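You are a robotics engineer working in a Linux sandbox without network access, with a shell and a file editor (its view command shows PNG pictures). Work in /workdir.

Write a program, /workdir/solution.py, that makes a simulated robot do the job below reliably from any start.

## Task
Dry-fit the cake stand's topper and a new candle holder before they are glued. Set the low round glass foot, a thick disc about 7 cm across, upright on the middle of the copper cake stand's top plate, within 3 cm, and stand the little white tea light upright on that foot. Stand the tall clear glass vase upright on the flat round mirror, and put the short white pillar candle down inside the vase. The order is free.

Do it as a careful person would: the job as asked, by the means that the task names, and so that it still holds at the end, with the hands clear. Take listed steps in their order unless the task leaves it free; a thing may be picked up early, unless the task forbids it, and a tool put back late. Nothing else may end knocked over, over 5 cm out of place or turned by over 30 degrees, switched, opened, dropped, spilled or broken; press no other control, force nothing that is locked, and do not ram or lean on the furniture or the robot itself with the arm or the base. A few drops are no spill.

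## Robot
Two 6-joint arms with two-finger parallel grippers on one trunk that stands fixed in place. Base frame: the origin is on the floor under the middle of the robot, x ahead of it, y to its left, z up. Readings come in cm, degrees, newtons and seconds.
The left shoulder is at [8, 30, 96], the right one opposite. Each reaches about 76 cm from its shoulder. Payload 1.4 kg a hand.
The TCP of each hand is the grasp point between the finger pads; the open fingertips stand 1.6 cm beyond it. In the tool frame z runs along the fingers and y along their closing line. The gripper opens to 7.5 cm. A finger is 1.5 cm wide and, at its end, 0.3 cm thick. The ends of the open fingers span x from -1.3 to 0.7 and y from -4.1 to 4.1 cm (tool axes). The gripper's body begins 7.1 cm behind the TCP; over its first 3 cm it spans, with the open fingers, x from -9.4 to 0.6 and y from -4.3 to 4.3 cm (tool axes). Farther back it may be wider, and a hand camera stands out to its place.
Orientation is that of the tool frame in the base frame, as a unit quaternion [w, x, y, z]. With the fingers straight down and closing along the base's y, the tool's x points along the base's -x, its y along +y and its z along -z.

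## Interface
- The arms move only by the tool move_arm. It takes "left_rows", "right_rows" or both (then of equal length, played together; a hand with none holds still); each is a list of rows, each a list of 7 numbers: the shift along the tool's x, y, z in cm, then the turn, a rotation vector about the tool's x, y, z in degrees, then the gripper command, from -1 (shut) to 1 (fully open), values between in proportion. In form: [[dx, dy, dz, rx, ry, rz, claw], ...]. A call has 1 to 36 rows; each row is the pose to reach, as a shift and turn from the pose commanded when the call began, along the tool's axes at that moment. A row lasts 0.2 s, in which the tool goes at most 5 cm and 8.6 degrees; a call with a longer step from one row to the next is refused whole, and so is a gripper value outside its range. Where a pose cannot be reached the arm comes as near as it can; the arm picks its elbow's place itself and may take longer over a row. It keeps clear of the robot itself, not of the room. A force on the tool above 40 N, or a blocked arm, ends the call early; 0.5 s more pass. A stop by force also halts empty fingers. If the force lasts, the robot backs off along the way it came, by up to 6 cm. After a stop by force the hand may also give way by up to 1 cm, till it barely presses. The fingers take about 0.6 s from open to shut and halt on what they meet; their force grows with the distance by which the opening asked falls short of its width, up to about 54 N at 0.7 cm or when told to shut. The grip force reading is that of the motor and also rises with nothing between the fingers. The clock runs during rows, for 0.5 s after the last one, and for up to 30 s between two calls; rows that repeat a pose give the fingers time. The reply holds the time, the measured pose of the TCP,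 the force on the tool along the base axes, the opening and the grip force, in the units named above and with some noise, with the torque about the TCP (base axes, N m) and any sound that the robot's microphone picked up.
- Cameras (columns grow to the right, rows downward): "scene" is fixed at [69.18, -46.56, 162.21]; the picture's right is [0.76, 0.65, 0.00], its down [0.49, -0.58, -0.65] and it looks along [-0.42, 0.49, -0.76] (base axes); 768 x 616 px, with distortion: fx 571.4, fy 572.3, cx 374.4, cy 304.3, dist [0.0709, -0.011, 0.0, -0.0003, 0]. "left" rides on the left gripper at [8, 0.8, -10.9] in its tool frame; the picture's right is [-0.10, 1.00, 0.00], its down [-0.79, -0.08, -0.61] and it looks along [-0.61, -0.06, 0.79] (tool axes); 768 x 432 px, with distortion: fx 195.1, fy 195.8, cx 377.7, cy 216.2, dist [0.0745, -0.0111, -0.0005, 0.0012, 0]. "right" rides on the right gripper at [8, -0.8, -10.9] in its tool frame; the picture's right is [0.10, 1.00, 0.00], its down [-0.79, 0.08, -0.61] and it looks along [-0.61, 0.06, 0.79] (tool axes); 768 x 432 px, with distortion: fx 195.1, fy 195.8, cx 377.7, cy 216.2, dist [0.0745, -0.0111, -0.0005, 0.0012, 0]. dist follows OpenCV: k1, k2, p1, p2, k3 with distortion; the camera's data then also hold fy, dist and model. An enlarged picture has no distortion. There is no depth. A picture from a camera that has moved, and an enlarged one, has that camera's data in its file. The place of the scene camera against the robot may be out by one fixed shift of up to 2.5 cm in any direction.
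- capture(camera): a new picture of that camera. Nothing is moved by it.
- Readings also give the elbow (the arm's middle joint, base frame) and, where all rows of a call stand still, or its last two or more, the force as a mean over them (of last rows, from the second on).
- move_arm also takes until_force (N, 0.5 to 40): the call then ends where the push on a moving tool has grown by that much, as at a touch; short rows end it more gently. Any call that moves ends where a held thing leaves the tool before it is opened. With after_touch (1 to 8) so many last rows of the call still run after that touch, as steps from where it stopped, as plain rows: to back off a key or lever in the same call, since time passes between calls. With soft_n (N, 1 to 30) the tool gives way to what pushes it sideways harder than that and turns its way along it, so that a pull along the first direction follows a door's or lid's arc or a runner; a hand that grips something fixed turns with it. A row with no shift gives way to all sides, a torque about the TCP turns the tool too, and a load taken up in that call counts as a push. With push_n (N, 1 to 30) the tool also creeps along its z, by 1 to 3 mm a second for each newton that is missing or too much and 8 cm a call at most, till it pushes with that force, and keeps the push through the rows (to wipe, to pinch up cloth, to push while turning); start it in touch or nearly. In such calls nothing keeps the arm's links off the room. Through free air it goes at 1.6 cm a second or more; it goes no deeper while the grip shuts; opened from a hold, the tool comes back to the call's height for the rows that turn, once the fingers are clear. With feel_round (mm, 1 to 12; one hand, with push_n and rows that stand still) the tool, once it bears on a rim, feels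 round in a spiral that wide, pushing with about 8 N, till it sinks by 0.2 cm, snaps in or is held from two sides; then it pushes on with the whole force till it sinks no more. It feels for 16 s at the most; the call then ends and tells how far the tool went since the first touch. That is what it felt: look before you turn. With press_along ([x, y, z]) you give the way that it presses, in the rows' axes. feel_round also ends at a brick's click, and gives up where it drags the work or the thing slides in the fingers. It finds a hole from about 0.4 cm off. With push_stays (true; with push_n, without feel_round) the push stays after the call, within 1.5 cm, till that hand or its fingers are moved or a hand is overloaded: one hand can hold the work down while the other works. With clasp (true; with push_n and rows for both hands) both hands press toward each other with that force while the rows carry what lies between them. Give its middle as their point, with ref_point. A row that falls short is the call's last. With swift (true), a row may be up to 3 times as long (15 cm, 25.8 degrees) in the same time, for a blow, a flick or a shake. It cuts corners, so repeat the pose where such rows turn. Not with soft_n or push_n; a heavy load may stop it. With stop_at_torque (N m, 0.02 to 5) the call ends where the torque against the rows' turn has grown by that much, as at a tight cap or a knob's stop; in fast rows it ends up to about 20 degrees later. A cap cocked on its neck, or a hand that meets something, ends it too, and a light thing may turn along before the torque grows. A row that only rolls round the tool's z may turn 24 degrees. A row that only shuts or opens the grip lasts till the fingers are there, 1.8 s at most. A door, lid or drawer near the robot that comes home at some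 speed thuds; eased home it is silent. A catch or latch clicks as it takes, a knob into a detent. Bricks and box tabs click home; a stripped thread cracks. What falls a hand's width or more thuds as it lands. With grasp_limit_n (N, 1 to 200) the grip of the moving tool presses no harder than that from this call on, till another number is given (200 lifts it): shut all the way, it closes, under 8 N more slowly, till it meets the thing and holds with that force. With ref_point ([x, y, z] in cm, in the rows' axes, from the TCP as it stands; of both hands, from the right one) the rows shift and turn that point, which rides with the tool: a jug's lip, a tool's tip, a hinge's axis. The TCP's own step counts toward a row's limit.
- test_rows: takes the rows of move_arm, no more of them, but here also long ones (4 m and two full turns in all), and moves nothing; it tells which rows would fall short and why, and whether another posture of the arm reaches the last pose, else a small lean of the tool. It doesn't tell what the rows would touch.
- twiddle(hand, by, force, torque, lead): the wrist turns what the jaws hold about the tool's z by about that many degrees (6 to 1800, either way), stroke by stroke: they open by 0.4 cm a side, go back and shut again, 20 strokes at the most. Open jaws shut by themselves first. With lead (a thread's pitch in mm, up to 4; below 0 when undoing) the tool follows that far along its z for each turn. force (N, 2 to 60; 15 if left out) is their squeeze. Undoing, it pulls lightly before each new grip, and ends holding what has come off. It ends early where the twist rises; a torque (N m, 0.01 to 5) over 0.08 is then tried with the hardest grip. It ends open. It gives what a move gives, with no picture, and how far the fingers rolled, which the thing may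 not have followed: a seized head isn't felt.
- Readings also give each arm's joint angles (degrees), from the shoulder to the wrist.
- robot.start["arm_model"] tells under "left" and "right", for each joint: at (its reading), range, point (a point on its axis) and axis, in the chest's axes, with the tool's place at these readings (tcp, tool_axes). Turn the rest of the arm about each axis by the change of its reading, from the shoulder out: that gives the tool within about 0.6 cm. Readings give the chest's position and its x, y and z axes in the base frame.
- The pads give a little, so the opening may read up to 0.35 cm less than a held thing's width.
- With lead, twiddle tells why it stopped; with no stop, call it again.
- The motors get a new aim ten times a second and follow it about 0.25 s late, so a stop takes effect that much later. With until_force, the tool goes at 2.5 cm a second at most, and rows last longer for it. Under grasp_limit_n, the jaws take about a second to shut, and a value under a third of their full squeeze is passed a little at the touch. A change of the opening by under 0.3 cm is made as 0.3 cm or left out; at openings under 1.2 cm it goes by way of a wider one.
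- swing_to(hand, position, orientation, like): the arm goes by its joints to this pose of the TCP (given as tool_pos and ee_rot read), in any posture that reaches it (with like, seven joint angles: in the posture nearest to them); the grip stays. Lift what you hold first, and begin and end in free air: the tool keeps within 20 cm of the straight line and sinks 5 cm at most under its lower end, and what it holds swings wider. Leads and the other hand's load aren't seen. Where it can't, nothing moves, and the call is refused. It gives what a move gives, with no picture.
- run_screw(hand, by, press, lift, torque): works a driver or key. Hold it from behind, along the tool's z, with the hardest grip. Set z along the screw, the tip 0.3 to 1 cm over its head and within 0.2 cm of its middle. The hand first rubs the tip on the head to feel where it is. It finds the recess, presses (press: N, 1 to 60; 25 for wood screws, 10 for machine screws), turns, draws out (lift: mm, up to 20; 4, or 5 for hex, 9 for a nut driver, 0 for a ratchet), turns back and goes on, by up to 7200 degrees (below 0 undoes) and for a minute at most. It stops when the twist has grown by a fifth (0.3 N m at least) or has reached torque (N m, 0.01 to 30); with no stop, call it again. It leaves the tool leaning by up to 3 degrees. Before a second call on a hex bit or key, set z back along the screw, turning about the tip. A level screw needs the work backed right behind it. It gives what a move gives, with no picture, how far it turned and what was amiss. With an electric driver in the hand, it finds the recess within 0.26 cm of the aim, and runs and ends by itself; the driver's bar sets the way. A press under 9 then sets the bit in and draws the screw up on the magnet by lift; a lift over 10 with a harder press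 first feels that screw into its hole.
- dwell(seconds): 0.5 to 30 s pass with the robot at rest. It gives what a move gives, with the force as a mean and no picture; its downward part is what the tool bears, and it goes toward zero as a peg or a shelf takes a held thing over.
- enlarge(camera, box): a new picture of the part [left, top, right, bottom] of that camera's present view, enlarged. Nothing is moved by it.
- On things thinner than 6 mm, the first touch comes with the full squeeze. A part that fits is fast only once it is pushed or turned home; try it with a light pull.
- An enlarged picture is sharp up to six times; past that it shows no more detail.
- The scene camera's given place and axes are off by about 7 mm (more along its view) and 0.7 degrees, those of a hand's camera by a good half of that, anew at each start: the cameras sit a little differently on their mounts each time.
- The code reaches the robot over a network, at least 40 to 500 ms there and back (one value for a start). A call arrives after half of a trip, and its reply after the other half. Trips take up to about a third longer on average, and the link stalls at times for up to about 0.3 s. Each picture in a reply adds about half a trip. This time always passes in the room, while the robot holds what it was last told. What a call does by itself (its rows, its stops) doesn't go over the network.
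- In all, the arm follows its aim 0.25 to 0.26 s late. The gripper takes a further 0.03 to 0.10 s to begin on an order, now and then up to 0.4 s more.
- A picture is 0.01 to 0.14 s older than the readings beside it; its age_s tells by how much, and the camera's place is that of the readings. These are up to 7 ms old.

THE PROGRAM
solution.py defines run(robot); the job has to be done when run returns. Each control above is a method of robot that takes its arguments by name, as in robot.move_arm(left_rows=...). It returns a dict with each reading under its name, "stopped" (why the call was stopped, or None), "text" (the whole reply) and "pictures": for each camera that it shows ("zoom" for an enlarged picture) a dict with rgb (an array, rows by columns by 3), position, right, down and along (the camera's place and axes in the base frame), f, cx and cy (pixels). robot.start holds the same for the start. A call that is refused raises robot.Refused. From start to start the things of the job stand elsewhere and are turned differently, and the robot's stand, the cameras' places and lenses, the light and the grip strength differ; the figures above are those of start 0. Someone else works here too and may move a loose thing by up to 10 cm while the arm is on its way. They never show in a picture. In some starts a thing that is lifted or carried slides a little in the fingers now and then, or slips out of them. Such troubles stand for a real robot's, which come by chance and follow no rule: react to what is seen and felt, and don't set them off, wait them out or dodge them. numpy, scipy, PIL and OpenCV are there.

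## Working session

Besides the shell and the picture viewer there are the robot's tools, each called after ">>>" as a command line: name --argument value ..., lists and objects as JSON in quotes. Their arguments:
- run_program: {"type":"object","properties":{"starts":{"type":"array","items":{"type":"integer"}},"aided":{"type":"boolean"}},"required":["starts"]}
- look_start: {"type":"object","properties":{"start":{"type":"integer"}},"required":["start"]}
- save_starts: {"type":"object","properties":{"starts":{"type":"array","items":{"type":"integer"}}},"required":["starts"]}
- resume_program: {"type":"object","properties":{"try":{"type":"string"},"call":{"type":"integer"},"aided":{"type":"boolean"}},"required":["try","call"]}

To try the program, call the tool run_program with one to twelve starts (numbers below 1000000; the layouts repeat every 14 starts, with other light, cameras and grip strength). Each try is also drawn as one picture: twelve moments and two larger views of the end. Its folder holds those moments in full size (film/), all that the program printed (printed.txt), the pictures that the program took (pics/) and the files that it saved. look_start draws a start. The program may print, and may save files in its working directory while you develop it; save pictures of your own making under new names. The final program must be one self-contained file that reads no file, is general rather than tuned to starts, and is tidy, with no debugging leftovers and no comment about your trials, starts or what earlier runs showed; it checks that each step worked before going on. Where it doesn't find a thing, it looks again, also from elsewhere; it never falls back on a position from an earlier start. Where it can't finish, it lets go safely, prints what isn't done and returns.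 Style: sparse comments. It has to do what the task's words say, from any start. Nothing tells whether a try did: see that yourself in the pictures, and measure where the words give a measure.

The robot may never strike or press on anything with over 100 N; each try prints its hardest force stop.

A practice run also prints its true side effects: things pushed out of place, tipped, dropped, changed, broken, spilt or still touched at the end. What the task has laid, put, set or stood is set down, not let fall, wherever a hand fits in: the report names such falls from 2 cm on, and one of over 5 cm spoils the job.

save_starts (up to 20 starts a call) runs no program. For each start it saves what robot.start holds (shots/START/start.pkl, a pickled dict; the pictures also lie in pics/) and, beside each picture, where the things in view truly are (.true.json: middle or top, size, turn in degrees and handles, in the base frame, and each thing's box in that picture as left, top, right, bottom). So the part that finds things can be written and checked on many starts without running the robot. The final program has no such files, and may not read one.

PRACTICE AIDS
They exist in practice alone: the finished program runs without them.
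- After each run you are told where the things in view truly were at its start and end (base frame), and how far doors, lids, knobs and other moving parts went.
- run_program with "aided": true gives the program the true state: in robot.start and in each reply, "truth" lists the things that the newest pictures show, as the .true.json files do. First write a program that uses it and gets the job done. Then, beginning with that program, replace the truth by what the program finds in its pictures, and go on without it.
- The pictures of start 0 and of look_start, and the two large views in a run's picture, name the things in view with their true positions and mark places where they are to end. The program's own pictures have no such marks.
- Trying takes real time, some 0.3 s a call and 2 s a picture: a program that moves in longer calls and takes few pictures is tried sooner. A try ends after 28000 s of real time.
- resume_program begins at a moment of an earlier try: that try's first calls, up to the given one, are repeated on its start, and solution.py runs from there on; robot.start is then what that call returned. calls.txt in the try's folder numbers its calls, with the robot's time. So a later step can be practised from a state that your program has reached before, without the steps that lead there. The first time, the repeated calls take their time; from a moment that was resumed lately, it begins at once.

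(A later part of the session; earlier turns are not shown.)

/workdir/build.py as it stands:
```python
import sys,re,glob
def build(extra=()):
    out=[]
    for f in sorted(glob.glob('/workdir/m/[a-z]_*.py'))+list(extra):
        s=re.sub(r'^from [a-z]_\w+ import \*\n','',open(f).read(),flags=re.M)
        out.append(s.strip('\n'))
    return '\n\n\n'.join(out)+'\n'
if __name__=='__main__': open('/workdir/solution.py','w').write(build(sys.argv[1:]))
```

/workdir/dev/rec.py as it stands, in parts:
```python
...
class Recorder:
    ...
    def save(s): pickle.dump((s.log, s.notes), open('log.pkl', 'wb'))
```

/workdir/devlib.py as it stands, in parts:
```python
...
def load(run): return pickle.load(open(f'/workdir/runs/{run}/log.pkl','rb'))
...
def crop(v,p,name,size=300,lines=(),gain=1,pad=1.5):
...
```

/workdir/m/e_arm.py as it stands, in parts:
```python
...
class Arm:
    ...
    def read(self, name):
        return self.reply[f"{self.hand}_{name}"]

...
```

```bash
cd /workdir && python3 build.py && awk 'length>124{print FILENAME": "FNR": "length}' solution.py; python3 -m pyflakes solution.py 2>&1 | head; wc -l solution.py; diff final_061.py solution.py | head -220
```

```text
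solution.py: 700: 125
python3.13: No module named pyflakes
1429 solution.py
3a4
> import operator
530,531c531,533
<         """Moves the tool in a straight line, aiming all the way that far below it."""
<         path = self.reach(shift(-press * Z) @ straight(self.pose, goal, 12))
---
>         """Moves the tool in a straight line; to press, it aims below that, and inward as the soft arm gives outward."""
>         outward = (goal[:3, 3] - self.base) * [1, 1, 0]
>         path = self.reach(shift(-press * (Z + 0.6 * outward / norm(outward))) @ straight(self.pose, goal, 12))
638a641,642
> COST = operator.attrgetter("cost")
> CLOSE = 0.7                         # the least gap that the arm's long links keep
673c677,678
< # Shut fingertips move a thing along x: from behind it, or with their pads pressed on its top.
---
> # Fingertips move a thing along x: shut from behind it, or pressed on its top, shut or with one of the open fingers.
> FOOT_TOP = [(0.6, 0, 2.45), (1.3, 0, 2.45), (0.7, 1.1, 2.45), (0.7, -1.1, 2.45)]
676c681
<                    Grip((0.3, 0, 1.6), [(0.6, 0, 2.45)], 10, 0, 1.8, press=2.2)],
---
>                    *(Grip((0.3, side * 3.9, 1.6), FOOT_TOP, 10, abs(side) * OPEN, 1.8, press=2.2) for side in (0, 1, -1))],
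679c684,685
< PUSH_LEANS = grid(np.arange(-30, 61, 15), np.arange(-60, 61, 20)).reshape(-1, 2)
---
> PUSH_LEANS = grid(np.arange(-30, 61, 7.5), np.arange(-60, 61, 10)).reshape(-1, 2)
> PUSH_TURNS = (HEADINGS[:, None] @ downward(0, *np.radians(PUSH_LEANS.T))).reshape(-1, 4, 4)
693,694c699,700
< def stance_costs(arm, tools, rise, opening, touched, held=None):
<     """What it costs to stand at each tool pose and to rise from it; infinite where the arm can't."""
---
> def stance_costs(arm, tools, rise, opening, touched, held=None, least=CLOSE):
>     """What it costs to stand at each tool pose and to rise from it; infinite where the hand has less than the least room."""
702,703c708,710
<         gap = np.minimum(arm.room.gaps(body, [held], arm.room.floor(body)).min((0, 2)),
<                          arm.room.gaps(fingers, touched, floor=0).min((0, 2)) + 0.5)
---
>         gaps = arm.room.gaps(body, [held], arm.room.floor(body)).min(0)
>         gap = np.minimum(gaps.min(1), arm.room.gaps(fingers, touched, floor=0).min((0, 2)) + 0.5)
>         free = (gap > least) & (gaps[:, :len(BULK[1]) + len(BULK[2])].min(1) > CLOSE)
705,706c712,714
<         costs[able] = (np.where(gap > 0.7, (4 - gap).clip(0) ** 2, np.inf) + ((8 - reserve[able]).clip(0) / 5) ** 2
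<                        + (stretch / 12) ** 2 + joints[0, :, 4] ** 2 + 0.5 * joints[0, :, 5] ** 2)
---
>         cramped = np.where(free, (4 - gap).clip(0) ** 2 + 40 * (CLOSE - gap).clip(0), np.inf)
>         costs[able] = (cramped + ((8 - reserve[able]).clip(0) / 5) ** 2 + (stretch / 12) ** 2
>                        + joints[0, :, 4] ** 2 + 0.5 * joints[0, :, 5] ** 2)
740d747
<     tips = (HEADINGS[:, None] @ downward(0, *np.radians(PUSH_LEANS.T)) @ shift(np.negative(grip.on_tool))).reshape(-1, 4, 4)
742,749c749,784
<     if grip.on_thing[0][2] == thing.seat:
<         awkward = np.where((leans[:, 0] <= 30) & (leans[:, 1] == 0), 2, np.inf)
<     else:
<         sides = tips[:, :3, :3] @ FINGER_SIDES.T
<         overhang = np.degrees(np.arctan2(heading[:3, 0] @ sides, Z @ sides)).max(1).clip(0)
<         awkward = np.where(overhang < 62, (overhang / 18) ** 2, np.inf)
<     return (shift(apply(heading, np.array(grip.on_thing[0]))) @ tips,
<             awkward + norm((leans - [grip.best_pitch, 0]) / 30) ** 2)
---
>     for point in np.array(grip.on_thing):
>         if point[2] == thing.seat:
>             level = (PUSH_TURNS[:, 2, 2] < -0.82) & (PUSH_TURNS[:, 2, 1] * grip.on_tool[1] < 0.1)
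>             awkward = np.where(level, 2 + 2 * norm(point[:2]) ** 2 + grip.opening / 4, np.inf)
>         else:
>             sides = PUSH_TURNS[:, :3, :3] @ FINGER_SIDES.T
>             overhang = np.degrees(np.arctan2(heading[:3, 0] @ sides, Z @ sides)).max(1).clip(0)
>             awkward = np.where(overhang < 62, (overhang / 18) ** 2, np.inf)
>         able = awkward < np.inf
>         yield (shift(apply(heading, point)) @ PUSH_TURNS[able] @ shift(np.negative(grip.on_tool)),
>                awkward[able] + norm((leans[able] - [grip.best_pitch, 0]) / 30) ** 2)
> 
> 
> def pushes(arms, thing, heading):
>     """The cheapest push toward a heading, for each length that the room and the arms allow."""
>     room, best = arms[0].room, {}
>     ways = np.arange(0, 13, 3)[:, None] * heading[:3, 0]
>     spheres = placed(shift(ways) @ thing.pose, thing.spheres())
>     free = (room.floor(spheres).max(1) < TABLE + 1) | (ways[:, 1] <= 0)
>     for other in set(room.things) - {thing}:
>         gaps = room.gaps(spheres, set(room.things) - {other}, floor=0).min(1)
>         free &= gaps >= min(gaps[0], 2 if other.tall and other is not room.stand else 1)
>     ways = ways[np.logical_and.accumulate(free)]
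>     for arm, grip in itertools.product(arms, PUSHES[thing.name] if len(ways) > 1 else []):
>         grasps, costs = map(np.concatenate, zip(*push_grasps(thing, grip, heading)))
>         costs += thing.mishaps.count((arm, grip)) * arm.random.uniform(6, 12)
>         for k, way in enumerate(ways):
>             costs += stance_costs(arm, shift(way) @ thing.pose @ grasps, grip.rise, grip.opening,
>                                   [thing, *room.beneath(thing)], least=0.1) / (2 if k else 1)
>             if costs.min() == np.inf:
>                 break
>             if k and (k not in best or costs.min() < best[k].cost):
>                 best[k] = Move(costs.min(), thing, arm, grip, grasps[costs.argmin()], way)
>             kept = costs.argsort()[:300]
>             grasps, costs = grasps[kept], costs[kept]
>     return best.values()
754,770c789,795
<     room, start, best = arms[0].room, thing.pose, Move(np.inf, thing)
<     for length, heading in itertools.product((3.5, 6, 9, 12), HEADINGS[::2]):
<         way = length * heading[:3, 0]
<         steps = shift(np.linspace(0, way, 4)) @ start
<         gaps = room.gaps(placed(steps, thing.spheres()), [thing], floor=0).min(1)
<         thing.pose = steps[-1]
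<         onward = length / 2 + best_move(arms, thing).cost if gaps.min() >= min(gaps[0], 1) else np.inf
<         thing.pose = start
<         for arm, grip in itertools.product(arms, PUSHES[thing.name] if onward < best.cost else []):
<             grasps, costs = push_grasps(thing, grip, heading)
<             costs += onward + thing.mishaps.count((arm, grip)) * arm.random.uniform(6, 12)
<             for step in steps:
<                 left = costs < best.cost
<                 if left.any():
<                     costs[left] += stance_costs(arm, step @ grasps[left], grip.rise, 0, [thing, *room.beneath(thing)]) / 2
<             if costs.min() < best.cost:
<                 best = Move(costs.min(), thing, arm, grip, grasps[costs.argmin()], way)
---
>     start, best = thing.pose, Move(np.inf, thing)
>     for move in sorted((move for heading in HEADINGS[::2] for move in pushes(arms, thing, heading)), key=COST):
>         if move.cost < best.cost:
>             thing.pose = shift(move.push) @ start
>             move.cost += best_move(arms, thing).cost
>             best = min(best, move, key=COST)
>     thing.pose = start
1190c1215
<         arm.glide(above(goal, -grip.press))
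---
>         arm.glide(above(goal, -min(grip.press, 0.8)))
```

```bash
cd /workdir && python3 - <<'E'
p='m/f_plan.py'; s=open(p).read()
s=s.replace('''"""What it costs to stand at each tool pose and to rise from it; infinite where the hand has less than the least room."""''','''"""What it costs to stand at each tool pose and to rise from it; infinite without the least gap around the hand."""''')
open(p,'w').write(s)
E
python3 build.py dev/rec.py dev/trace.py
```

```text
(no output)
```

>>> run_program --starts '[134,135]'

```text
start 134: the program ran to its end; ended at 431 s after 279 calls; force stops 0; side effects: none; picture: runs/066_start134/film.png
truly, at the start (base frame, cm): glass foot middle [59.9, 12.1, 77.2], turned 42.0 degrees; cake stand's top plate top [41.9, 16.8, 97.6], turned -45.0 degrees; tea light middle [32.4, -6.6, 77.8], turned 97.0 degrees; glass foot's top top [59.9, 12.1, 78.5], turned 42.0 degrees; glass vase middle [62.6, -26.2, 85.0], turned -97.0 degrees; round mirror top [46.0, -10.6, 76.3], turned -45.0 degrees; short pillar candle middle [62.2, -1.4, 80.7], turned -45.0 degrees; cake stand middle [41.9, 16.6, 87.5], turned -45.0 degrees; loaded glue stick middle [50.2, 32.2, 77.6], slid to 0.0 (shut 0.0, open 9.6); round mirror middle [46.0, -10.6, 76.1], turned -45.0 degrees; glue gun middle [58.7, 35.7, 77.3], turned -9.0 degrees; glue gun trigger middle [56.8, 35.2, 77.3], turned to -0.0 degrees (shut 0.0, open 17.0); bead trim middle [45.4, 3.5, 77.2]; wire stand middle [62.9, 32.2, 77.4], turned to -0.0 degrees (shut 0.0, open 75.0); short candle holder middle [68.0, 24.4, 85.8], turned -25.0 degrees; tall candle holder middle [68.6, 33.4, 87.8], turned -5.0 degrees
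truly, at the end (base frame, cm): glass foot middle [41.6, 16.9, 98.9], turned 92.0 degrees; cake stand's top plate top [41.9, 16.8, 97.6], turned -45.0 degrees; tea light middle [41.4, 17.2, 101.9], turned 126.0 degrees; glass foot's top top [41.6, 16.9, 100.1], turned 92.0 degrees; glass vase middle [44.5, -10.8, 85.3], turned -81.0 degrees; round mirror top [46.0, -10.6, 76.3], turned -45.0 degrees; short pillar candle middle [44.5, -10.5, 81.9], turned -83.0 degrees; cake stand middle [41.9, 16.6, 87.5], turned -45.0 degrees; loaded glue stick middle [50.2, 32.2, 77.6], slid to 0.0 (shut 0.0, open 9.6)
truly, parts that move: loaded glue stick slides from 0 (shut) to 96 (open) mm: 0 at the start, 0 to 0 on the way, 0 at the end; glue gun trigger turns from 0 (shut) to 17 (open) degrees: -0 at the start, -0 to -0 on the way, -0 at the end; wire stand turns from 0 (shut) to 75 (open) degrees: -0 at the start, -0 to -0 on the way, -0 at the end; glue gun switch slides from 0 (shut) to 6 (open) mm: 6 at the start, 6 to 6 on the way, 6 at the end
the vase sits too loosely to be carried

start 135: the program ran to its end; ended at 263 s after 242 calls; force stops 0; side effects: none; picture: runs/066_start135/film.png
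truly, at the start (base frame, cm): glass foot middle [53.5, 11.9, 77.2], turned -52.0 degrees; cake stand's top plate top [34.8, 16.8, 97.6], turned -45.0 degrees; tea light middle [32.3, -3.9, 77.8], turned -157.0 degrees; glass foot's top top [53.5, 11.9, 78.5], turned -52.0 degrees; glass vase middle [52.1, -30.5, 85.0], turned -165.0 degrees; round mirror top [38.9, -10.6, 76.3], turned -45.0 degrees; short pillar candle middle [50.6, 2.0, 80.7], turned 41.0 degrees; loaded glue stick middle [43.2, 32.2, 77.6], slid to 0.0 (shut 0.0, open 9.6); glue gun switch middle [46.7, 33.8, 79.0], slid to 0.6 (shut 0.0, open 0.6); cake stand middle [34.9, 16.6, 87.5], turned -45.0 degrees; glue gun middle [51.6, 35.7, 77.3], turned -9.0 degrees; glue gun trigger middle [49.7, 35.2, 77.3], turned to -0.0 degrees (shut 0.0, open 17.0); wire stand middle [55.8, 32.2, 77.4], turned to -0.0 degrees (shut 0.0, open 75.0); tall candle holder middle [61.5, 33.4, 87.8], turned -5.0 degrees; short candle holder middle [60.9, 24.4, 85.8], turned -25.0 degrees; round mirror middle [38.9, -10.6, 76.1], turned -45.0 degrees
truly, at the end (base frame, cm): glass foot middle [34.7, 16.9, 98.9], turned 8.0 degrees; cake stand's top plate top [34.8, 16.8, 97.6], turned -45.0 degrees; tea light middle [34.2, 17.2, 101.9], turned -137.0 degrees; glass foot's top top [34.7, 16.9, 100.1], turned 8.0 degrees; glass vase middle [38.6, -10.4, 85.3], turned -135.0 degrees; round mirror top [38.9, -10.6, 76.3], turned -45.0 degrees; short pillar candle middle [38.3, -10.6, 81.9], turned 61.0 degrees; cake stand middle [34.9, 16.6, 87.5], turned -45.0 degrees; loaded glue stick middle [43.2, 32.2, 77.6], slid to 0.0 (shut 0.0, open 9.6); glue gun switch middle [46.7, 33.8, 79.0], slid to 0.6 (shut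 0.0, open 0.6); glue gun middle [51.6, 35.7, 77.3], turned -9.0 degrees; glue gun trigger middle [49.7, 35.2, 77.3], turned to -0.0 degrees (shut 0.0, open 17.0)
truly, parts that move: loaded glue stick slides from 0 (shut) to 96 (open) mm: 0 at the start, 0 to 0 on the way, 0 at the end; glue gun switch slides from 0 (shut) to 6 (open) mm: 6 at the start, 6 to 6 on the way, 6 at the end; glue gun trigger turns from 0 (shut) to 17 (open) degrees: -0 at the start, -0 to -0 on the way, -0 at the end; wire stand turns from 0 (shut) to 75 (open) degrees: -0 at the start, -0 to -0 on the way, -0 at the end
```

```bash
cd /workdir && for r in 066_start134 066_start135; do grep -E "TROUBLE|MOVE|^cpu" runs/$r/trace.txt | cut -c1-150; python3 - <<E
import pickle
log,_=pickle.load(open('runs/$r/log.pkl','rb'))
for i,(n,k,r) in enumerate(log):
    for l in r.get('text','').split('\n'):
        if 'leant' in l or 'heard' in l: print(i,l)
E
done
```

```text
[76] MOVE glass foot left cost 10.7 pitch 30 head -70 
[113] MOVE tea light left cost 0.0 pitch 15 head -50 
[148] MOVE vase right cost 1.4 pitch 35 head -0 
[172] TROUBLE the vase sits too loosely to be carried | None 262.9
[237] MOVE pillar candle right cost 2.2 pitch 45 head 60 
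[270] MOVE none None
cpu 70 rss 577
264 heard: thud
[80] MOVE glass foot left cost 4.5 pitch 25 head -80 
[121] MOVE tea light left cost 0.1 pitch 20 head -40 
[159] MOVE vase right cost 0.0 pitch 20 head -0 
[206] MOVE pillar candle right cost 0.4 pitch 25 head 10 
[233] MOVE none None
cpu 62 rss 661
227 heard: thud
```

View /workdir/runs/066_start134/film.png

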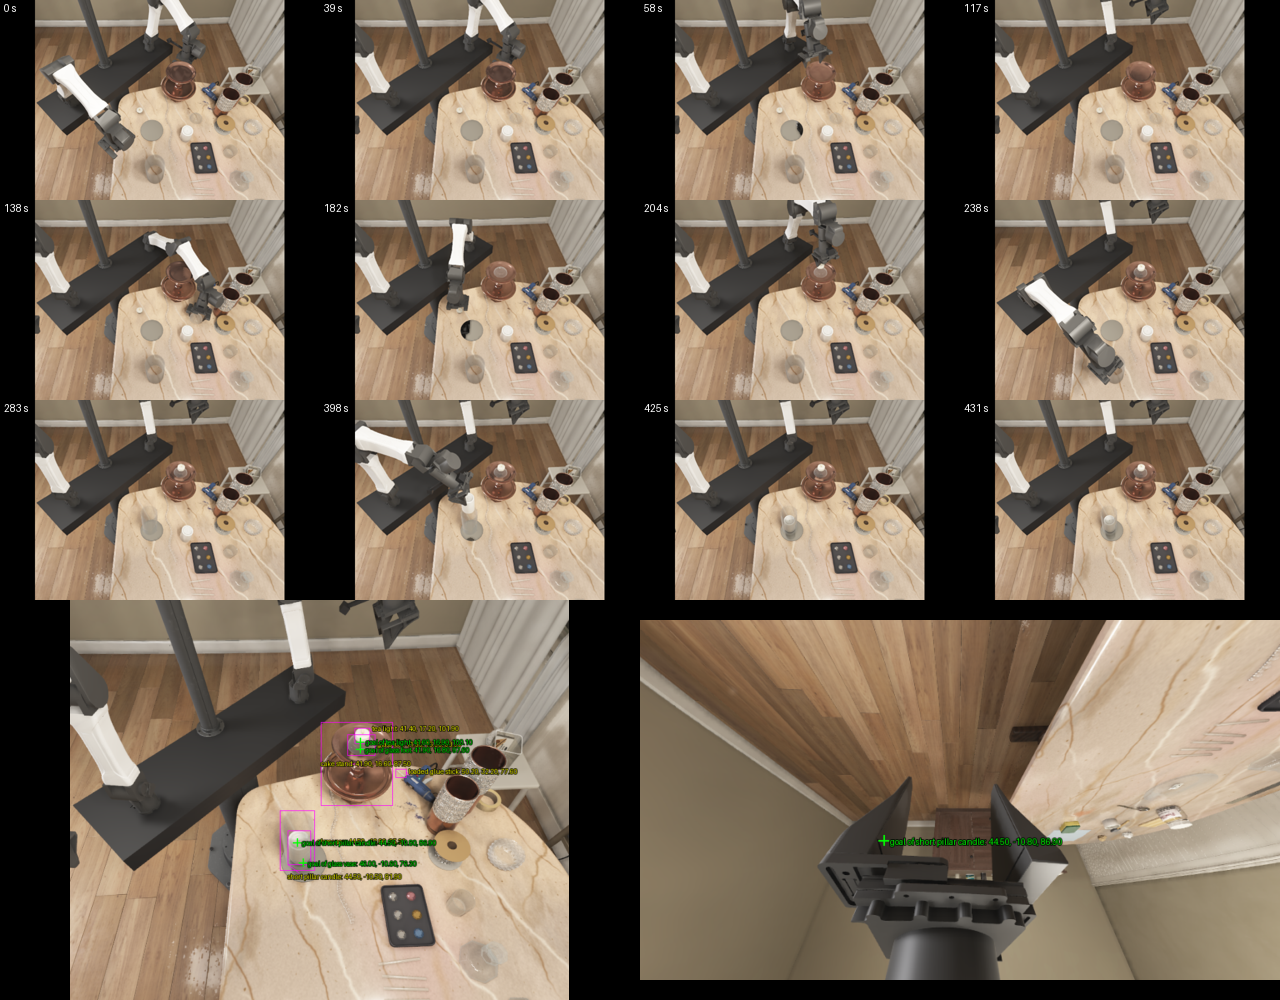

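```bash
cd /workdir && python3 build.py && cp solution.py final_067.py && rm -rf m_v5 && cp -r m m_v5 && awk 'length>124{print FILENAME": "FNR": "length}' solution.py
```

```text
(no output)
```

>>> run_program --starts '[136,137,138,139,140]'

```text
start 136: the program ran to its end; ended at 349 s after 249 calls; force stops 0; side effects: none; picture: runs/067_start136/film.png
truly, at the start (base frame, cm): glass foot middle [63.6, 11.3, 77.2], turned -30.0 degrees; cake stand's top plate top [38.4, 20.4, 97.6], turned -46.0 degrees; tea light middle [31.9, -4.3, 77.8], turned -87.0 degrees; glass foot's top top [63.6, 11.3, 78.5], turned -30.0 degrees; glass vase middle [54.0, -30.0, 85.0], turned 34.0 degrees; round mirror top [42.4, -7.1, 76.3], turned -45.0 degrees; short pillar candle middle [53.5, 4.9, 80.7], turned -27.0 degrees; cake stand middle [38.5, 20.2, 87.5], turned -46.0 degrees; loaded glue stick middle [46.7, 35.7, 77.6], slid to 0.0 (shut 0.0, open 9.6); glue gun middle [55.2, 39.2, 77.3], turned -9.0 degrees; glue gun trigger middle [53.2, 38.8, 77.3], turned to -0.0 degrees (shut 0.0, open 17.0); wire stand middle [59.3, 35.8, 77.4], turned to -0.0 degrees (shut 0.0, open 75.0); short candle holder middle [64.5, 27.9, 85.8], turned -25.0 degrees; bead trim middle [41.9, 7.0, 77.2]; round mirror middle [42.4, -7.1, 76.1], turned -45.0 degrees; tall candle holder middle [65.1, 36.9, 87.8], turned -5.0 degrees
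truly, at the end (base frame, cm): glass foot middle [38.2, 20.4, 98.9], turned -80.0 degrees; cake stand's top plate top [38.4, 20.4, 97.6], turned -46.0 degrees; tea light middle [37.8, 20.5, 101.9], turned -57.0 degrees; glass foot's top top [38.2, 20.4, 100.1], turned -80.0 degrees; glass vase middle [42.7, -6.8, 85.3], turned 70.0 degrees; round mirror top [42.4, -7.1, 76.3], turned -45.0 degrees; short pillar candle middle [42.9, -6.5, 81.9], turned 6.0 degrees; cake stand middle [38.5, 20.2, 87.5], turned -46.0 degrees; loaded glue stick middle [46.7, 35.7, 77.6], slid to 0.0 (shut 0.0, open 9.6); glue gun switch middle [50.2, 37.4, 79.0], slid to 0.6 (shut 0.0, open 0.6); glue gun middle [55.2, 39.2, 77.3], turned -9.0 degrees
truly, parts that move: loaded glue stick slides from 0 (shut) to 96 (open) mm: 0 at the start, 0 to 0 on the way, 0 at the end; glue gun trigger turns from 0 (shut) to 17 (open) degrees: -0 at the start, -0 to -0 on the way, -0 at the end; wire stand turns from 0 (shut) to 75 (open) degrees: -0 at the start, -0 to -0 on the way, -0 at the end; glue gun switch slides from 0 (shut) to 6 (open) mm: 6 at the start, 6 to 6 on the way, 6 at the end

start 137: the program ran to its end; ended at 311 s after 238 calls; force stops 0; side effects: none; picture: runs/067_start137/film.png
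truly, at the start (base frame, cm): glass foot middle [52.1, 9.7, 77.2], turned 174.0 degrees; cake stand's top plate top [34.8, 16.8, 97.6], turned -45.0 degrees; tea light middle [32.0, -4.5, 77.8], turned -91.0 degrees; glass foot's top top [52.1, 9.7, 78.5], turned 174.0 degrees; glass vase middle [48.9, -29.6, 85.0], turned -95.0 degrees; round mirror top [38.9, -10.6, 76.3], turned -45.0 degrees; short pillar candle middle [55.2, -1.4, 80.7], turned -45.0 degrees; loaded glue stick middle [43.2, 32.2, 77.6], slid to 0.0 (shut 0.0, open 9.6); glue gun switch middle [46.7, 33.8, 79.0], slid to 0.6 (shut 0.0, open 0.6); cake stand middle [34.9, 16.6, 87.5], turned -45.0 degrees; glue gun middle [51.6, 35.7, 77.3], turned -9.0 degrees; glue gun trigger middle [49.7, 35.2, 77.3], turned to -0.0 degrees (shut 0.0, open 17.0); wire stand middle [55.8, 32.2, 77.4], turned to -0.0 degrees (shut 0.0, open 75.0); tall candle holder middle [61.5, 33.4, 87.8], turned -5.0 degrees; short candle holder middle [60.9, 24.4, 85.8], turned -25.0 degrees; round mirror middle [38.9, -10.6, 76.1], turned -45.0 degrees
truly, at the end (base frame, cm): glass foot middle [35.6, 16.7, 98.9], turned 114.0 degrees; cake stand's top plate top [34.8, 16.8, 97.6], turned -45.0 degrees; tea light middle [35.6, 16.6, 101.9], turned -70.0 degrees; glass foot's top top [35.6, 16.7, 100.1], turned 114.0 degrees; glass vase middle [38.6, -10.7, 85.3], turned -69.0 degrees; round mirror top [38.9, -10.6, 76.3], turned -45.0 degrees; short pillar candle middle [38.4, -10.9, 81.9], turned -87.0 degrees; loaded glue stick middle [43.2, 32.2, 77.6], slid to 0.0 (shut 0.0, open 9.6); cake stand middle [34.9, 16.6, 87.5], turned -45.0 degrees; glue gun middle [51.6, 35.7, 77.3], turned -9.0 degrees; glue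 gun trigger middle [49.7, 35.2, 77.3], turned to -0.0 degrees (shut 0.0, open 17.0)
truly, parts that move: loaded glue stick slides from 0 (shut) to 96 (open) mm: 0 at the start, 0 to 0 on the way, 0 at the end; glue gun switch slides from 0 (shut) to 6 (open) mm: 6 at the start, 6 to 6 on the way, 6 at the end; glue gun trigger turns from 0 (shut) to 17 (open) degrees: -0 at the start, -0 to -0 on the way, -0 at the end; wire stand turns from 0 (shut) to 75 (open) degrees: -0 at the start, -0 to -0 on the way, -0 at the end

start 138: the program ran to its end; ended at 306 s after 250 calls; force stops 0; side effects: none; picture: runs/067_start138/film.png
truly, at the start (base frame, cm): glass foot middle [52.0, 9.6, 77.2], turned -115.0 degrees; cake stand's top plate top [38.3, 20.3, 97.6], turned -45.0 degrees; tea light middle [36.8, 1.5, 77.8], turned -33.0 degrees; glass foot's top top [52.0, 9.6, 78.5], turned -115.0 degrees; glass vase middle [49.8, -26.6, 85.0], turned 61.0 degrees; round mirror top [42.4, -7.1, 76.3], turned -45.0 degrees; short pillar candle middle [58.7, 2.1, 80.7], turned -45.0 degrees; cake stand middle [38.4, 20.1, 87.5], turned -45.0 degrees; loaded glue stick middle [46.7, 35.7, 77.6], slid to 0.0 (shut 0.0, open 9.6); glue gun middle [55.2, 39.2, 77.3], turned -9.0 degrees; wire stand middle [59.3, 35.8, 77.4], turned to -0.0 degrees (shut 0.0, open 75.0); short candle holder middle [64.5, 27.9, 85.8], turned -25.0 degrees; tall candle holder middle [65.1, 36.9, 87.8], turned -5.0 degrees; bead trim middle [41.9, 7.0, 77.2]; round mirror middle [42.4, -7.1, 76.1], turned -45.0 degrees; ribbon spool middle [70.6, 21.2, 78.9], turned -45.0 degrees
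truly, at the end (base frame, cm): glass foot middle [38.3, 20.6, 98.9], turned 175.0 degrees; cake stand's top plate top [38.4, 20.3, 97.6], turned -45.0 degrees; tea light middle [37.9, 20.6, 101.9], turned -43.0 degrees; glass foot's top top [38.3, 20.6, 100.1], turned 175.0 degrees; glass vase middle [42.9, -7.0, 85.3], turned 86.0 degrees; round mirror top [42.4, -7.1, 76.3], turned -45.0 degrees; short pillar candle middle [43.0, -6.9, 81.9], turned -88.0 degrees; cake stand middle [38.4, 20.1, 87.5], turned -45.0 degrees; loaded glue stick middle [46.7, 35.7, 77.6], slid to 0.0 (shut 0.0, open 9.6); glue gun middle [55.2, 39.2, 77.3], turned -9.0 degrees
truly, parts that move: loaded glue stick slides from 0 (shut) to 96 (open) mm: 0 at the start, 0 to 0 on the way, 0 at the end; wire stand turns from 0 (shut) to 75 (open) degrees: -0 at the start, -0 to -0 on the way, -0 at the end; glue gun trigger turns from 0 (shut) to 17 (open) degrees: -0 at the start, -0 to -0 on the way, -0 at the end; glue gun switch slides from 0 (shut) to 6 (open) mm: 6 at the start, 6 to 6 on the way, 6 at the end

start 139: the program ran to its end; ended at 369 s after 292 calls; force stops 0; side effects: none; picture: runs/067_start139/film.png
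truly, at the start (base frame, cm): glass foot middle [58.6, 10.0, 77.2], turned -110.0 degrees; cake stand's top plate top [41.9, 16.8, 97.6], turned -45.0 degrees; tea light middle [38.2, -0.4, 77.8], turned 12.0 degrees; glass foot's top top [58.6, 10.0, 78.5], turned -110.0 degrees; glass vase middle [55.6, -22.7, 85.0], turned -63.0 degrees; round mirror top [46.0, -10.6, 76.3], turned -45.0 degrees; short pillar candle middle [65.5, 2.8, 80.7], turned 45.0 degrees; cake stand middle [41.9, 16.6, 87.5], turned -45.0 degrees; loaded glue stick middle [50.2, 32.2, 77.6], slid to 0.0 (shut 0.0, open 9.6); round mirror middle [46.0, -10.6, 76.1], turned -45.0 degrees; glue gun middle [58.7, 35.7, 77.3], turned -9.0 degrees; glue gun trigger middle [56.8, 35.2, 77.3], turned to -0.0 degrees (shut 0.0, open 17.0); bead trim middle [45.4, 3.5, 77.2]; wire stand middle [62.9, 32.2, 77.4], turned to -0.0 degrees (shut 0.0, open 75.0); short candle holder middle [68.0, 24.4, 85.8], turned -25.0 degrees; tall candle holder middle [68.6, 33.4, 87.8], turned -5.0 degrees
truly, at the end (base frame, cm): glass foot middle [41.9, 17.1, 98.9], turned -75.0 degrees; cake stand's top plate top [41.9, 16.8, 97.6], turned -45.0 degrees; tea light middle [41.9, 17.0, 101.9], turned 1.0 degrees; glass foot's top top [41.9, 17.1, 100.1], turned -75.0 degrees; glass vase middle [46.0, -10.8, 85.3], turned -46.0 degrees; round mirror top [46.0, -10.6, 76.3], turned -45.0 degrees; short pillar candle middle [46.1, -11.0, 81.9], turned 69.0 degrees; cake stand middle [42.0, 16.6, 87.5], turned -45.0 degrees; loaded glue stick middle [50.2, 32.2, 77.6], slid to 0.0 (shut 0.0, open 9.6); glue gun switch middle [53.8, 33.8, 79.0], slid to 0.6 (shut 0.0, open 0.6)
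truly, parts that move: loaded glue stick slides from 0 (shut) to 96 (open) mm: 0 at the start, 0 to 0 on the way, 0 at the end; glue gun trigger turns from 0 (shut) to 17 (open) degrees: -0 at the start, -0 to -0 on the way, -0 at the end; wire stand turns from 0 (shut) to 75 (open) degrees: -0 at the start, -0 to -0 on the way, -0 at the end; glue gun switch slides from 0 (shut) to 6 (open) mm: 6 at the start, 6 to 6 on the way, 6 at the end

start 140: the program ran to its end; ended at 323 s after 261 calls; force stops 0; side effects: none; picture: runs/067_start140/film.png
truly, at the start (base frame, cm): glass foot middle [56.1, 13.5, 77.2], turned -151.0 degrees; cake stand's top plate top [38.3, 20.3, 97.6], turned -45.0 degrees; tea light middle [35.0, 1.8, 77.8], turned -157.0 degrees; glass foot's top top [56.1, 13.5, 78.5], turned -151.0 degrees; glass vase middle [50.8, -29.3, 85.0], turned 124.0 degrees; round mirror top [42.4, -7.1, 76.3], turned -45.0 degrees; short pillar candle middle [60.3, -2.8, 80.7], turned 132.0 degrees; glue gun switch middle [50.2, 37.4, 79.0], slid to 0.6 (shut 0.0, open 0.6); loaded glue stick middle [46.7, 35.7, 77.6], slid to 0.0 (shut 0.0, open 9.6); glue gun middle [55.2, 39.2, 77.3], turned -9.0 degrees; cake stand middle [38.4, 20.1, 87.5], turned -45.0 degrees; glue gun trigger middle [53.2, 38.8, 77.3], turned to -0.0 degrees (shut 0.0, open 17.0); short candle holder middle [64.5, 27.9, 85.8], turned -25.0 degrees; wire stand middle [59.3, 35.8, 77.4], turned to -0.0 degrees (shut 0.0, open 75.0); tall candle holder middle [65.1, 36.9, 87.8], turned -5.0 degrees; ribbon spool middle [70.6, 21.2, 78.9], turned -45.0 degrees
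truly, at the end (base frame, cm): glass foot middle [38.4, 20.5, 98.9], turned -98.0 degrees; cake stand's top plate top [38.3, 20.3, 97.6], turned -45.0 degrees; tea light middle [38.0, 20.8, 101.9], turned -167.0 degrees; glass foot's top top [38.4, 20.5, 100.1], turned -98.0 degrees; glass vase middle [42.5, -7.3, 85.3], turned 148.0 degrees; round mirror top [42.4, -7.1, 76.3], turned -45.0 degrees; short pillar candle middle [42.6, -7.5, 81.9], turned 111.0 degrees; cake stand middle [38.4, 20.1, 87.5], turned -45.0 degrees; loaded glue stick middle [46.7, 35.7, 77.6], slid to 0.0 (shut 0.0, open 9.6); glue gun switch middle [50.2, 37.4, 79.0], slid to 0.6 (shut 0.0, open 0.6); glue gun middle [55.2, 39.2, 77.3], turned -9.0 degrees; glue gun trigger middle [53.2, 38.8, 77.3], turned to -0.0 degrees (shut 0.0, open 17.0)
truly, parts that move: glue gun switch slides from 0 (shut) to 6 (open) mm: 6 at the start, 6 to 6 on the way, 6 at the end; loaded glue stick slides from 0 (shut) to 96 (open) mm: 0 at the start, 0 to 0 on the way, 0 at the end; glue gun trigger turns from 0 (shut) to 17 (open) degrees: -0 at the start, -0 to -0 on the way, -0 at the end; wire stand turns from 0 (shut) to 75 (open) degrees: -0 at the start, -0 to -0 on the way, -0 at the end
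```

>>> run_program --starts '[141,142,143,144,145]'

```text
start 141: the program ran to its end; ended at 320 s after 245 calls; force stops 0; side effects: none; picture: runs/068_start141/film.png
truly, at the start (base frame, cm): glass foot middle [55.1, 13.5, 77.2], turned -59.0 degrees; cake stand's top plate top [38.3, 20.3, 97.6], turned -45.0 degrees; tea light middle [36.2, 2.5, 77.8], turned 53.0 degrees; glass foot's top top [55.1, 13.5, 78.5], turned -59.0 degrees; glass vase middle [52.4, -14.6, 85.0], turned 148.0 degrees; round mirror top [42.4, -7.1, 76.3], turned -45.0 degrees; short pillar candle middle [63.4, -6.9, 80.7], turned -137.0 degrees; glue gun switch middle [50.2, 37.4, 79.0], slid to 0.6 (shut 0.0, open 0.6); loaded glue stick middle [46.7, 35.7, 77.6], slid to 0.0 (shut 0.0, open 9.6); glue gun middle [55.2, 39.2, 77.3], turned -9.0 degrees; glue gun trigger middle [53.2, 38.8, 77.3], turned to -0.0 degrees (shut 0.0, open 17.0); cake stand middle [38.4, 20.1, 87.5], turned -45.0 degrees; short candle holder middle [64.5, 27.9, 85.8], turned -25.0 degrees; wire stand middle [59.3, 35.8, 77.4], turned to -0.0 degrees (shut 0.0, open 75.0); tall candle holder middle [65.1, 36.9, 87.8], turned -5.0 degrees; ribbon spool middle [70.6, 21.2, 78.9], turned -45.0 degrees
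truly, at the end (base frame, cm): glass foot middle [38.3, 20.5, 98.9], turned 1.0 degrees; cake stand's top plate top [38.3, 20.3, 97.6], turned -45.0 degrees; tea light middle [38.1, 20.3, 101.9], turned 43.0 degrees; glass foot's top top [38.3, 20.5, 100.1], turned 1.0 degrees; glass vase middle [42.9, -7.1, 85.3], turned 168.0 degrees; round mirror top [42.4, -7.1, 76.3], turned -45.0 degrees; short pillar candle middle [42.7, -7.1, 81.9], turned -138.0 degrees; cake stand middle [38.4, 20.1, 87.5], turned -45.0 degrees; loaded glue stick middle [46.7, 35.7, 77.6], slid to 0.0 (shut 0.0, open 9.6); glue gun switch middle [50.2, 37.4, 79.0], slid to 0.6 (shut 0.0, open 0.6); glue gun middle [55.2, 39.2, 77.3], turned -9.0 degrees; glue gun trigger middle [53.2, 38.8, 77.3], turned to -0.0 degrees (shut 0.0, open 17.0)
truly, parts that move: glue gun switch slides from 0 (shut) to 6 (open) mm: 6 at the start, 6 to 6 on the way, 6 at the end; loaded glue stick slides from 0 (shut) to 96 (open) mm: 0 at the start, 0 to 0 on the way, 0 at the end; glue gun trigger turns from 0 (shut) to 17 (open) degrees: -0 at the start, -0 to -0 on the way, -0 at the end; wire stand turns from 0 (shut) to 75 (open) degrees: -0 at the start, -0 to -0 on the way, -0 at the end

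start 142: the program ran to its end; ended at 292 s after 241 calls; force stops 0; side effects: none; picture: runs/068_start142/film.png
truly, at the start (base frame, cm): glass foot middle [54.5, 6.9, 77.2], turned -6.0 degrees; cake stand's top plate top [38.3, 20.3, 97.6], turned -45.0 degrees; tea light middle [29.1, -3.8, 77.8], turned 120.0 degrees; glass foot's top top [54.5, 6.9, 78.5], turned -6.0 degrees; glass vase middle [47.2, -23.5, 85.0], turned 8.0 degrees; round mirror top [42.4, -7.1, 76.3], turned -45.0 degrees; short pillar candle middle [64.3, -7.7, 80.7], turned -53.0 degrees; cake stand middle [38.4, 20.1, 87.5], turned -45.0 degrees; loaded glue stick middle [46.7, 35.7, 77.6], slid to 0.0 (shut 0.0, open 9.6); glue gun middle [55.2, 39.2, 77.3], turned -9.0 degrees; glue gun trigger middle [53.2, 38.8, 77.3], turned to -0.0 degrees (shut 0.0, open 17.0); wire stand middle [59.3, 35.8, 77.4], turned to -0.0 degrees (shut 0.0, open 75.0); short candle holder middle [64.5, 27.9, 85.8], turned -25.0 degrees; tall candle holder middle [65.1, 36.9, 87.8], turned -5.0 degrees; bead trim middle [41.9, 7.0, 77.2]; round mirror middle [42.4, -7.1, 76.1], turned -45.0 degrees
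truly, at the end (base frame, cm): glass foot middle [38.6, 20.7, 98.9], turned -47.0 degrees; cake stand's top plate top [38.3, 20.3, 97.6], turned -45.0 degrees; tea light middle [38.3, 20.6, 101.9], turned 150.0 degrees; glass foot's top top [38.6, 20.7, 100.1], turned -47.0 degrees; glass vase middle [42.3, -7.5, 85.3], turned 39.0 degrees; round mirror top [42.4, -7.1, 76.3], turned -45.0 degrees; short pillar candle middle [42.4, -7.9, 81.9], turned -55.0 degrees; cake stand middle [38.4, 20.1, 87.5], turned -45.0 degrees; loaded glue stick middle [46.7, 35.7, 77.6], slid to 0.0 (shut 0.0, open 9.6); glue gun switch middle [50.2, 37.4, 79.0], slid to 0.6 (shut 0.0, open 0.6)
truly, parts that move: loaded glue stick slides from 0 (shut) to 96 (open) mm: 0 at the start, 0 to 0 on the way, 0 at the end; glue gun trigger turns from 0 (shut) to 17 (open) degrees: -0 at the start, -0 to -0 on the way, -0 at the end; wire stand turns from 0 (shut) to 75 (open) degrees: -0 at the start, -0 to -0 on the way, -0 at the end; glue gun switch slides from 0 (shut) to 6 (open) mm: 6 at the start, 6 to 6 on the way, 6 at the end

start 143: the program ran to its end; ended at 312 s after 270 calls; force stops 0; side effects: none; picture: runs/068_start143/film.png
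truly, at the start (base frame, cm): glass foot middle [53.0, 13.0, 77.2], turned 138.0 degrees; cake stand's top plate top [38.3, 20.3, 97.6], turned -45.0 degrees; tea light middle [35.2, 1.0, 77.8], turned 164.0 degrees; glass foot's top top [53.0, 13.0, 78.5], turned 138.0 degrees; glass vase middle [53.1, -26.9, 85.0], turned 52.0 degrees; round mirror top [42.4, -7.1, 76.3], turned -45.0 degrees; short pillar candle middle [58.7, 2.1, 80.7], turned -45.0 degrees; cake stand middle [38.4, 20.1, 87.5], turned -45.0 degrees; loaded glue stick middle [46.7, 35.7, 77.6], slid to 0.0 (shut 0.0, open 9.6); glue gun middle [55.2, 39.2, 77.3], turned -9.0 degrees; glue gun trigger middle [53.2, 38.8, 77.3], turned to -0.0 degrees (shut 0.0, open 17.0); wire stand middle [59.3, 35.8, 77.4], turned to -0.0 degrees (shut 0.0, open 75.0); short candle holder middle [64.5, 27.9, 85.8], turned -25.0 degrees; bead trim middle [41.9, 7.0, 77.2]; tall candle holder middle [65.1, 36.9, 87.8], turned -5.0 degrees; round mirror middle [42.4, -7.1, 76.1], turned -45.0 degrees
truly, at the end (base frame, cm): glass foot middle [38.5, 20.4, 98.9], turned 98.0 degrees; cake stand's top plate top [38.4, 20.3, 97.6], turned -45.0 degrees; tea light middle [38.6, 20.2, 101.9], turned -177.0 degrees; glass foot's top top [38.5, 20.4, 100.1], turned 98.0 degrees; glass vase middle [42.1, -7.1, 85.3], turned 78.0 degrees; short pillar candle middle [41.8, -7.0, 81.9], turned -86.0 degrees; cake stand middle [38.4, 20.1, 87.5], turned -45.0 degrees; loaded glue stick middle [46.7, 35.7, 77.6], slid to 0.0 (shut 0.0, open 9.6); glue gun middle [55.2, 39.2, 77.3], turned -9.0 degrees; glue gun trigger middle [53.2, 38.8, 77.3], turned to -0.0 degrees (shut 0.0, open 17.0)
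truly, parts that move: loaded glue stick slides from 0 (shut) to 96 (open) mm: 0 at the start, 0 to 0 on the way, 0 at the end; glue gun trigger turns from 0 (shut) to 17 (open) degrees: -0 at the start, -0 to -0 on the way, -0 at the end; wire stand turns from 0 (shut) to 75 (open) degrees: -0 at the start, -0 to -0 on the way, -0 at the end; glue gun switch slides from 0 (shut) to 6 (open) mm: 6 at the start, 6 to 6 on the way, 6 at the end

start 144: the program ran to its end; ended at 363 s after 221 calls; force stops 0; side effects: none; picture: runs/068_start144/film.png
truly, at the start (base frame, cm): glass foot middle [46.5, 4.7, 77.2], turned -144.0 degrees; cake stand's top plate top [34.8, 16.8, 97.6], turned -45.0 degrees; tea light middle [33.3, -2.1, 77.8], turned 149.0 degrees; glass foot's top top [46.5, 4.7, 78.5], turned -144.0 degrees; glass vase middle [49.8, -29.3, 85.0], turned -37.0 degrees; round mirror top [38.9, -10.6, 76.3], turned -45.0 degrees; short pillar candle middle [53.2, -3.5, 80.7], turned -127.0 degrees; loaded glue stick middle [43.2, 32.2, 77.6], slid to 0.0 (shut 0.0, open 9.6); glue gun switch middle [46.7, 33.8, 79.0], slid to 0.6 (shut 0.0, open 0.6); cake stand middle [34.9, 16.6, 87.5], turned -45.0 degrees; glue gun middle [51.6, 35.7, 77.3], turned -9.0 degrees; glue gun trigger middle [49.7, 35.2, 77.3], turned to -0.0 degrees (shut 0.0, open 17.0); wire stand middle [55.8, 32.2, 77.4], turned to -0.0 degrees (shut 0.0, open 75.0); tall candle holder middle [61.5, 33.4, 87.8], turned -5.0 degrees; short candle holder middle [60.9, 24.4, 85.8], turned -25.0 degrees; round mirror middle [38.9, -10.6, 76.1], turned -45.0 degrees
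truly, at the end (base frame, cm): glass foot middle [34.8, 16.7, 98.9], turned 176.0 degrees; cake stand's top plate top [34.8, 16.8, 97.6], turned -45.0 degrees; tea light middle [34.6, 16.8, 101.9], turned 160.0 degrees; glass foot's top top [34.8, 16.7, 100.1], turned 176.0 degrees; glass vase middle [38.9, -10.5, 85.3], turned -11.0 degrees; short pillar candle middle [38.9, -10.8, 81.9], turned -173.0 degrees; cake stand middle [34.9, 16.6, 87.5], turned -45.0 degrees; loaded glue stick middle [43.2, 32.2, 77.6], slid to 0.0 (shut 0.0, open 9.6); glue gun middle [51.6, 35.7, 77.3], turned -9.0 degrees; glue gun trigger middle [49.7, 35.2, 77.3], turned to -0.0 degrees (shut 0.0, open 17.0)
truly, parts that move: loaded glue stick slides from 0 (shut) to 96 (open) mm: 0 at the start, 0 to 0 on the way, 0 at the end; glue gun switch slides from 0 (shut) to 6 (open) mm: 6 at the start, 6 to 6 on the way, 6 at the end; glue gun trigger turns from 0 (shut) to 17 (open) degrees: -0 at the start, -0 to -0 on the way, -0 at the end; wire stand turns from 0 (shut) to 75 (open) degrees: -0 at the start, -0 to -0 on the way, -0 at the end

start 145: the program ran to its end; ended at 392 s after 248 calls; force stops 0; side effects: none; picture: runs/068_start145/film.png
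truly, at the start (base frame, cm): glass foot middle [58.6, 10.4, 77.2], turned 44.0 degrees; cake stand's top plate top [41.9, 16.8, 97.6], turned -45.0 degrees; tea light middle [34.9, -7.8, 77.8], turned -156.0 degrees; glass foot's top top [58.6, 10.4, 78.5], turned 44.0 degrees; glass vase middle [59.4, -23.5, 85.0], turned 35.0 degrees; round mirror top [46.0, -10.6, 76.3], turned -45.0 degrees; short pillar candle middle [61.8, 0.3, 80.7], turned 42.0 degrees; cake stand middle [41.9, 16.6, 87.5], turned -45.0 degrees; loaded glue stick middle [50.2, 32.2, 77.6], slid to 0.0 (shut 0.0, open 9.6); round mirror middle [46.0, -10.6, 76.1], turned -45.0 degrees; glue gun middle [58.7, 35.7, 77.3], turned -9.0 degrees; glue gun trigger middle [56.8, 35.2, 77.3], turned to -0.0 degrees (shut 0.0, open 17.0); bead trim middle [45.4, 3.5, 77.2]; wire stand middle [62.9, 32.2, 77.4], turned to -0.0 degrees (shut 0.0, open 75.0); short candle holder middle [68.0, 24.4, 85.8], turned -25.0 degrees; tall candle holder middle [68.6, 33.4, 87.8], turned -5.0 degrees
truly, at the end (base frame, cm): glass foot middle [42.3, 16.9, 98.9], turned 19.0 degrees; cake stand's top plate top [41.9, 16.8, 97.6], turned -45.0 degrees; tea light middle [42.1, 17.1, 101.9], turned -146.0 degrees; glass foot's top top [42.3, 16.9, 100.1], turned 19.0 degrees; glass vase middle [45.6, -11.1, 85.3], turned 55.0 degrees; round mirror top [46.0, -10.6, 76.3], turned -45.0 degrees; short pillar candle middle [45.6, -11.5, 81.9], turned -11.0 degrees; cake stand middle [41.9, 16.6, 87.5], turned -45.0 degrees; loaded glue stick middle [50.2, 32.2, 77.6], slid to 0.0 (shut 0.0, open 9.6)
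truly, parts that move: loaded glue stick slides from 0 (shut) to 96 (open) mm: 0 at the start, 0 to 0 on the way, 0 at the end; glue gun trigger turns from 0 (shut) to 17 (open) degrees: -0 at the start, -0 to -0 on the way, -0 at the end; wire stand turns from 0 (shut) to 75 (open) degrees: -0 at the start, -0 to -0 on the way, -0 at the end; glue gun switch slides from 0 (shut) to 6 (open) mm: 6 at the start, 6 to 6 on the way, 6 at the end
```

```bash
cd /workdir && for r in runs/067_* runs/068_*; do echo "$r printed:[$(cat $r/printed.txt)] $(cmp -s $r/solution.py solution.py && echo same-file)"; done
python3 - <<'E'
import ast,re,collections
s=open('solution.py').read(); t=ast.parse(s)
words=collections.Counter(re.findall(r'[A-Za-z_]\w*',s))
names=set()
for n in ast.walk(t):
    if isinstance(n,(ast.FunctionDef,ast.ClassDef)): names.add(n.name)
    elif isinstance(n,ast.Name) and isinstance(n.ctx,ast.Store): names.add(n.id)
    elif isinstance(n,ast.alias): names.add((n.asname or n.name).split('.')[0])
    elif isinstance(n,ast.Attribute) and isinstance(n.ctx,ast.Store): names.add(n.attr)
print('used once:',[n for n in names if words[n]<2])
print('suspect:',re.findall(r'.*(?:open\(|truth|pickle|trial|debug|TODO|earlier|sleep).*',s))
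E
ls runs/068_start143/film | tail -4
python3 - <<'E'
from PIL import Image
import glob
ims=[]
for r in sorted(glob.glob('/workdir/runs/06[78]_*')):
    f=sorted(glob.glob(r+'/film/*'))
    f=[x for x in f if 'end' not in x.split('/')[-1]] or f
    im=Image.open(f[-1]).convert('RGB'); w,h=im.size
    ims.append(im.crop((int(.33*w),int(.2*h),int(.75*w),int(.8*h))).resize((320,368)))
M=Image.new('RGB',(1600,736))
for k,im in enumerate(ims): M.paste(im,(320*(k%5),368*(k//5)))
M.save('/workdir/v/ends_final.png')
E
```

```text
runs/067_start136 printed:[] same-file
runs/067_start137 printed:[] same-file
runs/067_start138 printed:[] same-file
runs/067_start139 printed:[] same-file
runs/067_start140 printed:[] same-file
runs/068_start141 printed:[] same-file
runs/068_start142 printed:[] same-file
runs/068_start143 printed:[] same-file
runs/068_start144 printed:[] same-file
runs/068_start145 printed:[] same-file
used once: ['run']
suspect: []
08_242s.png
09_274s.png
10_308s.png
11_312s.png
```

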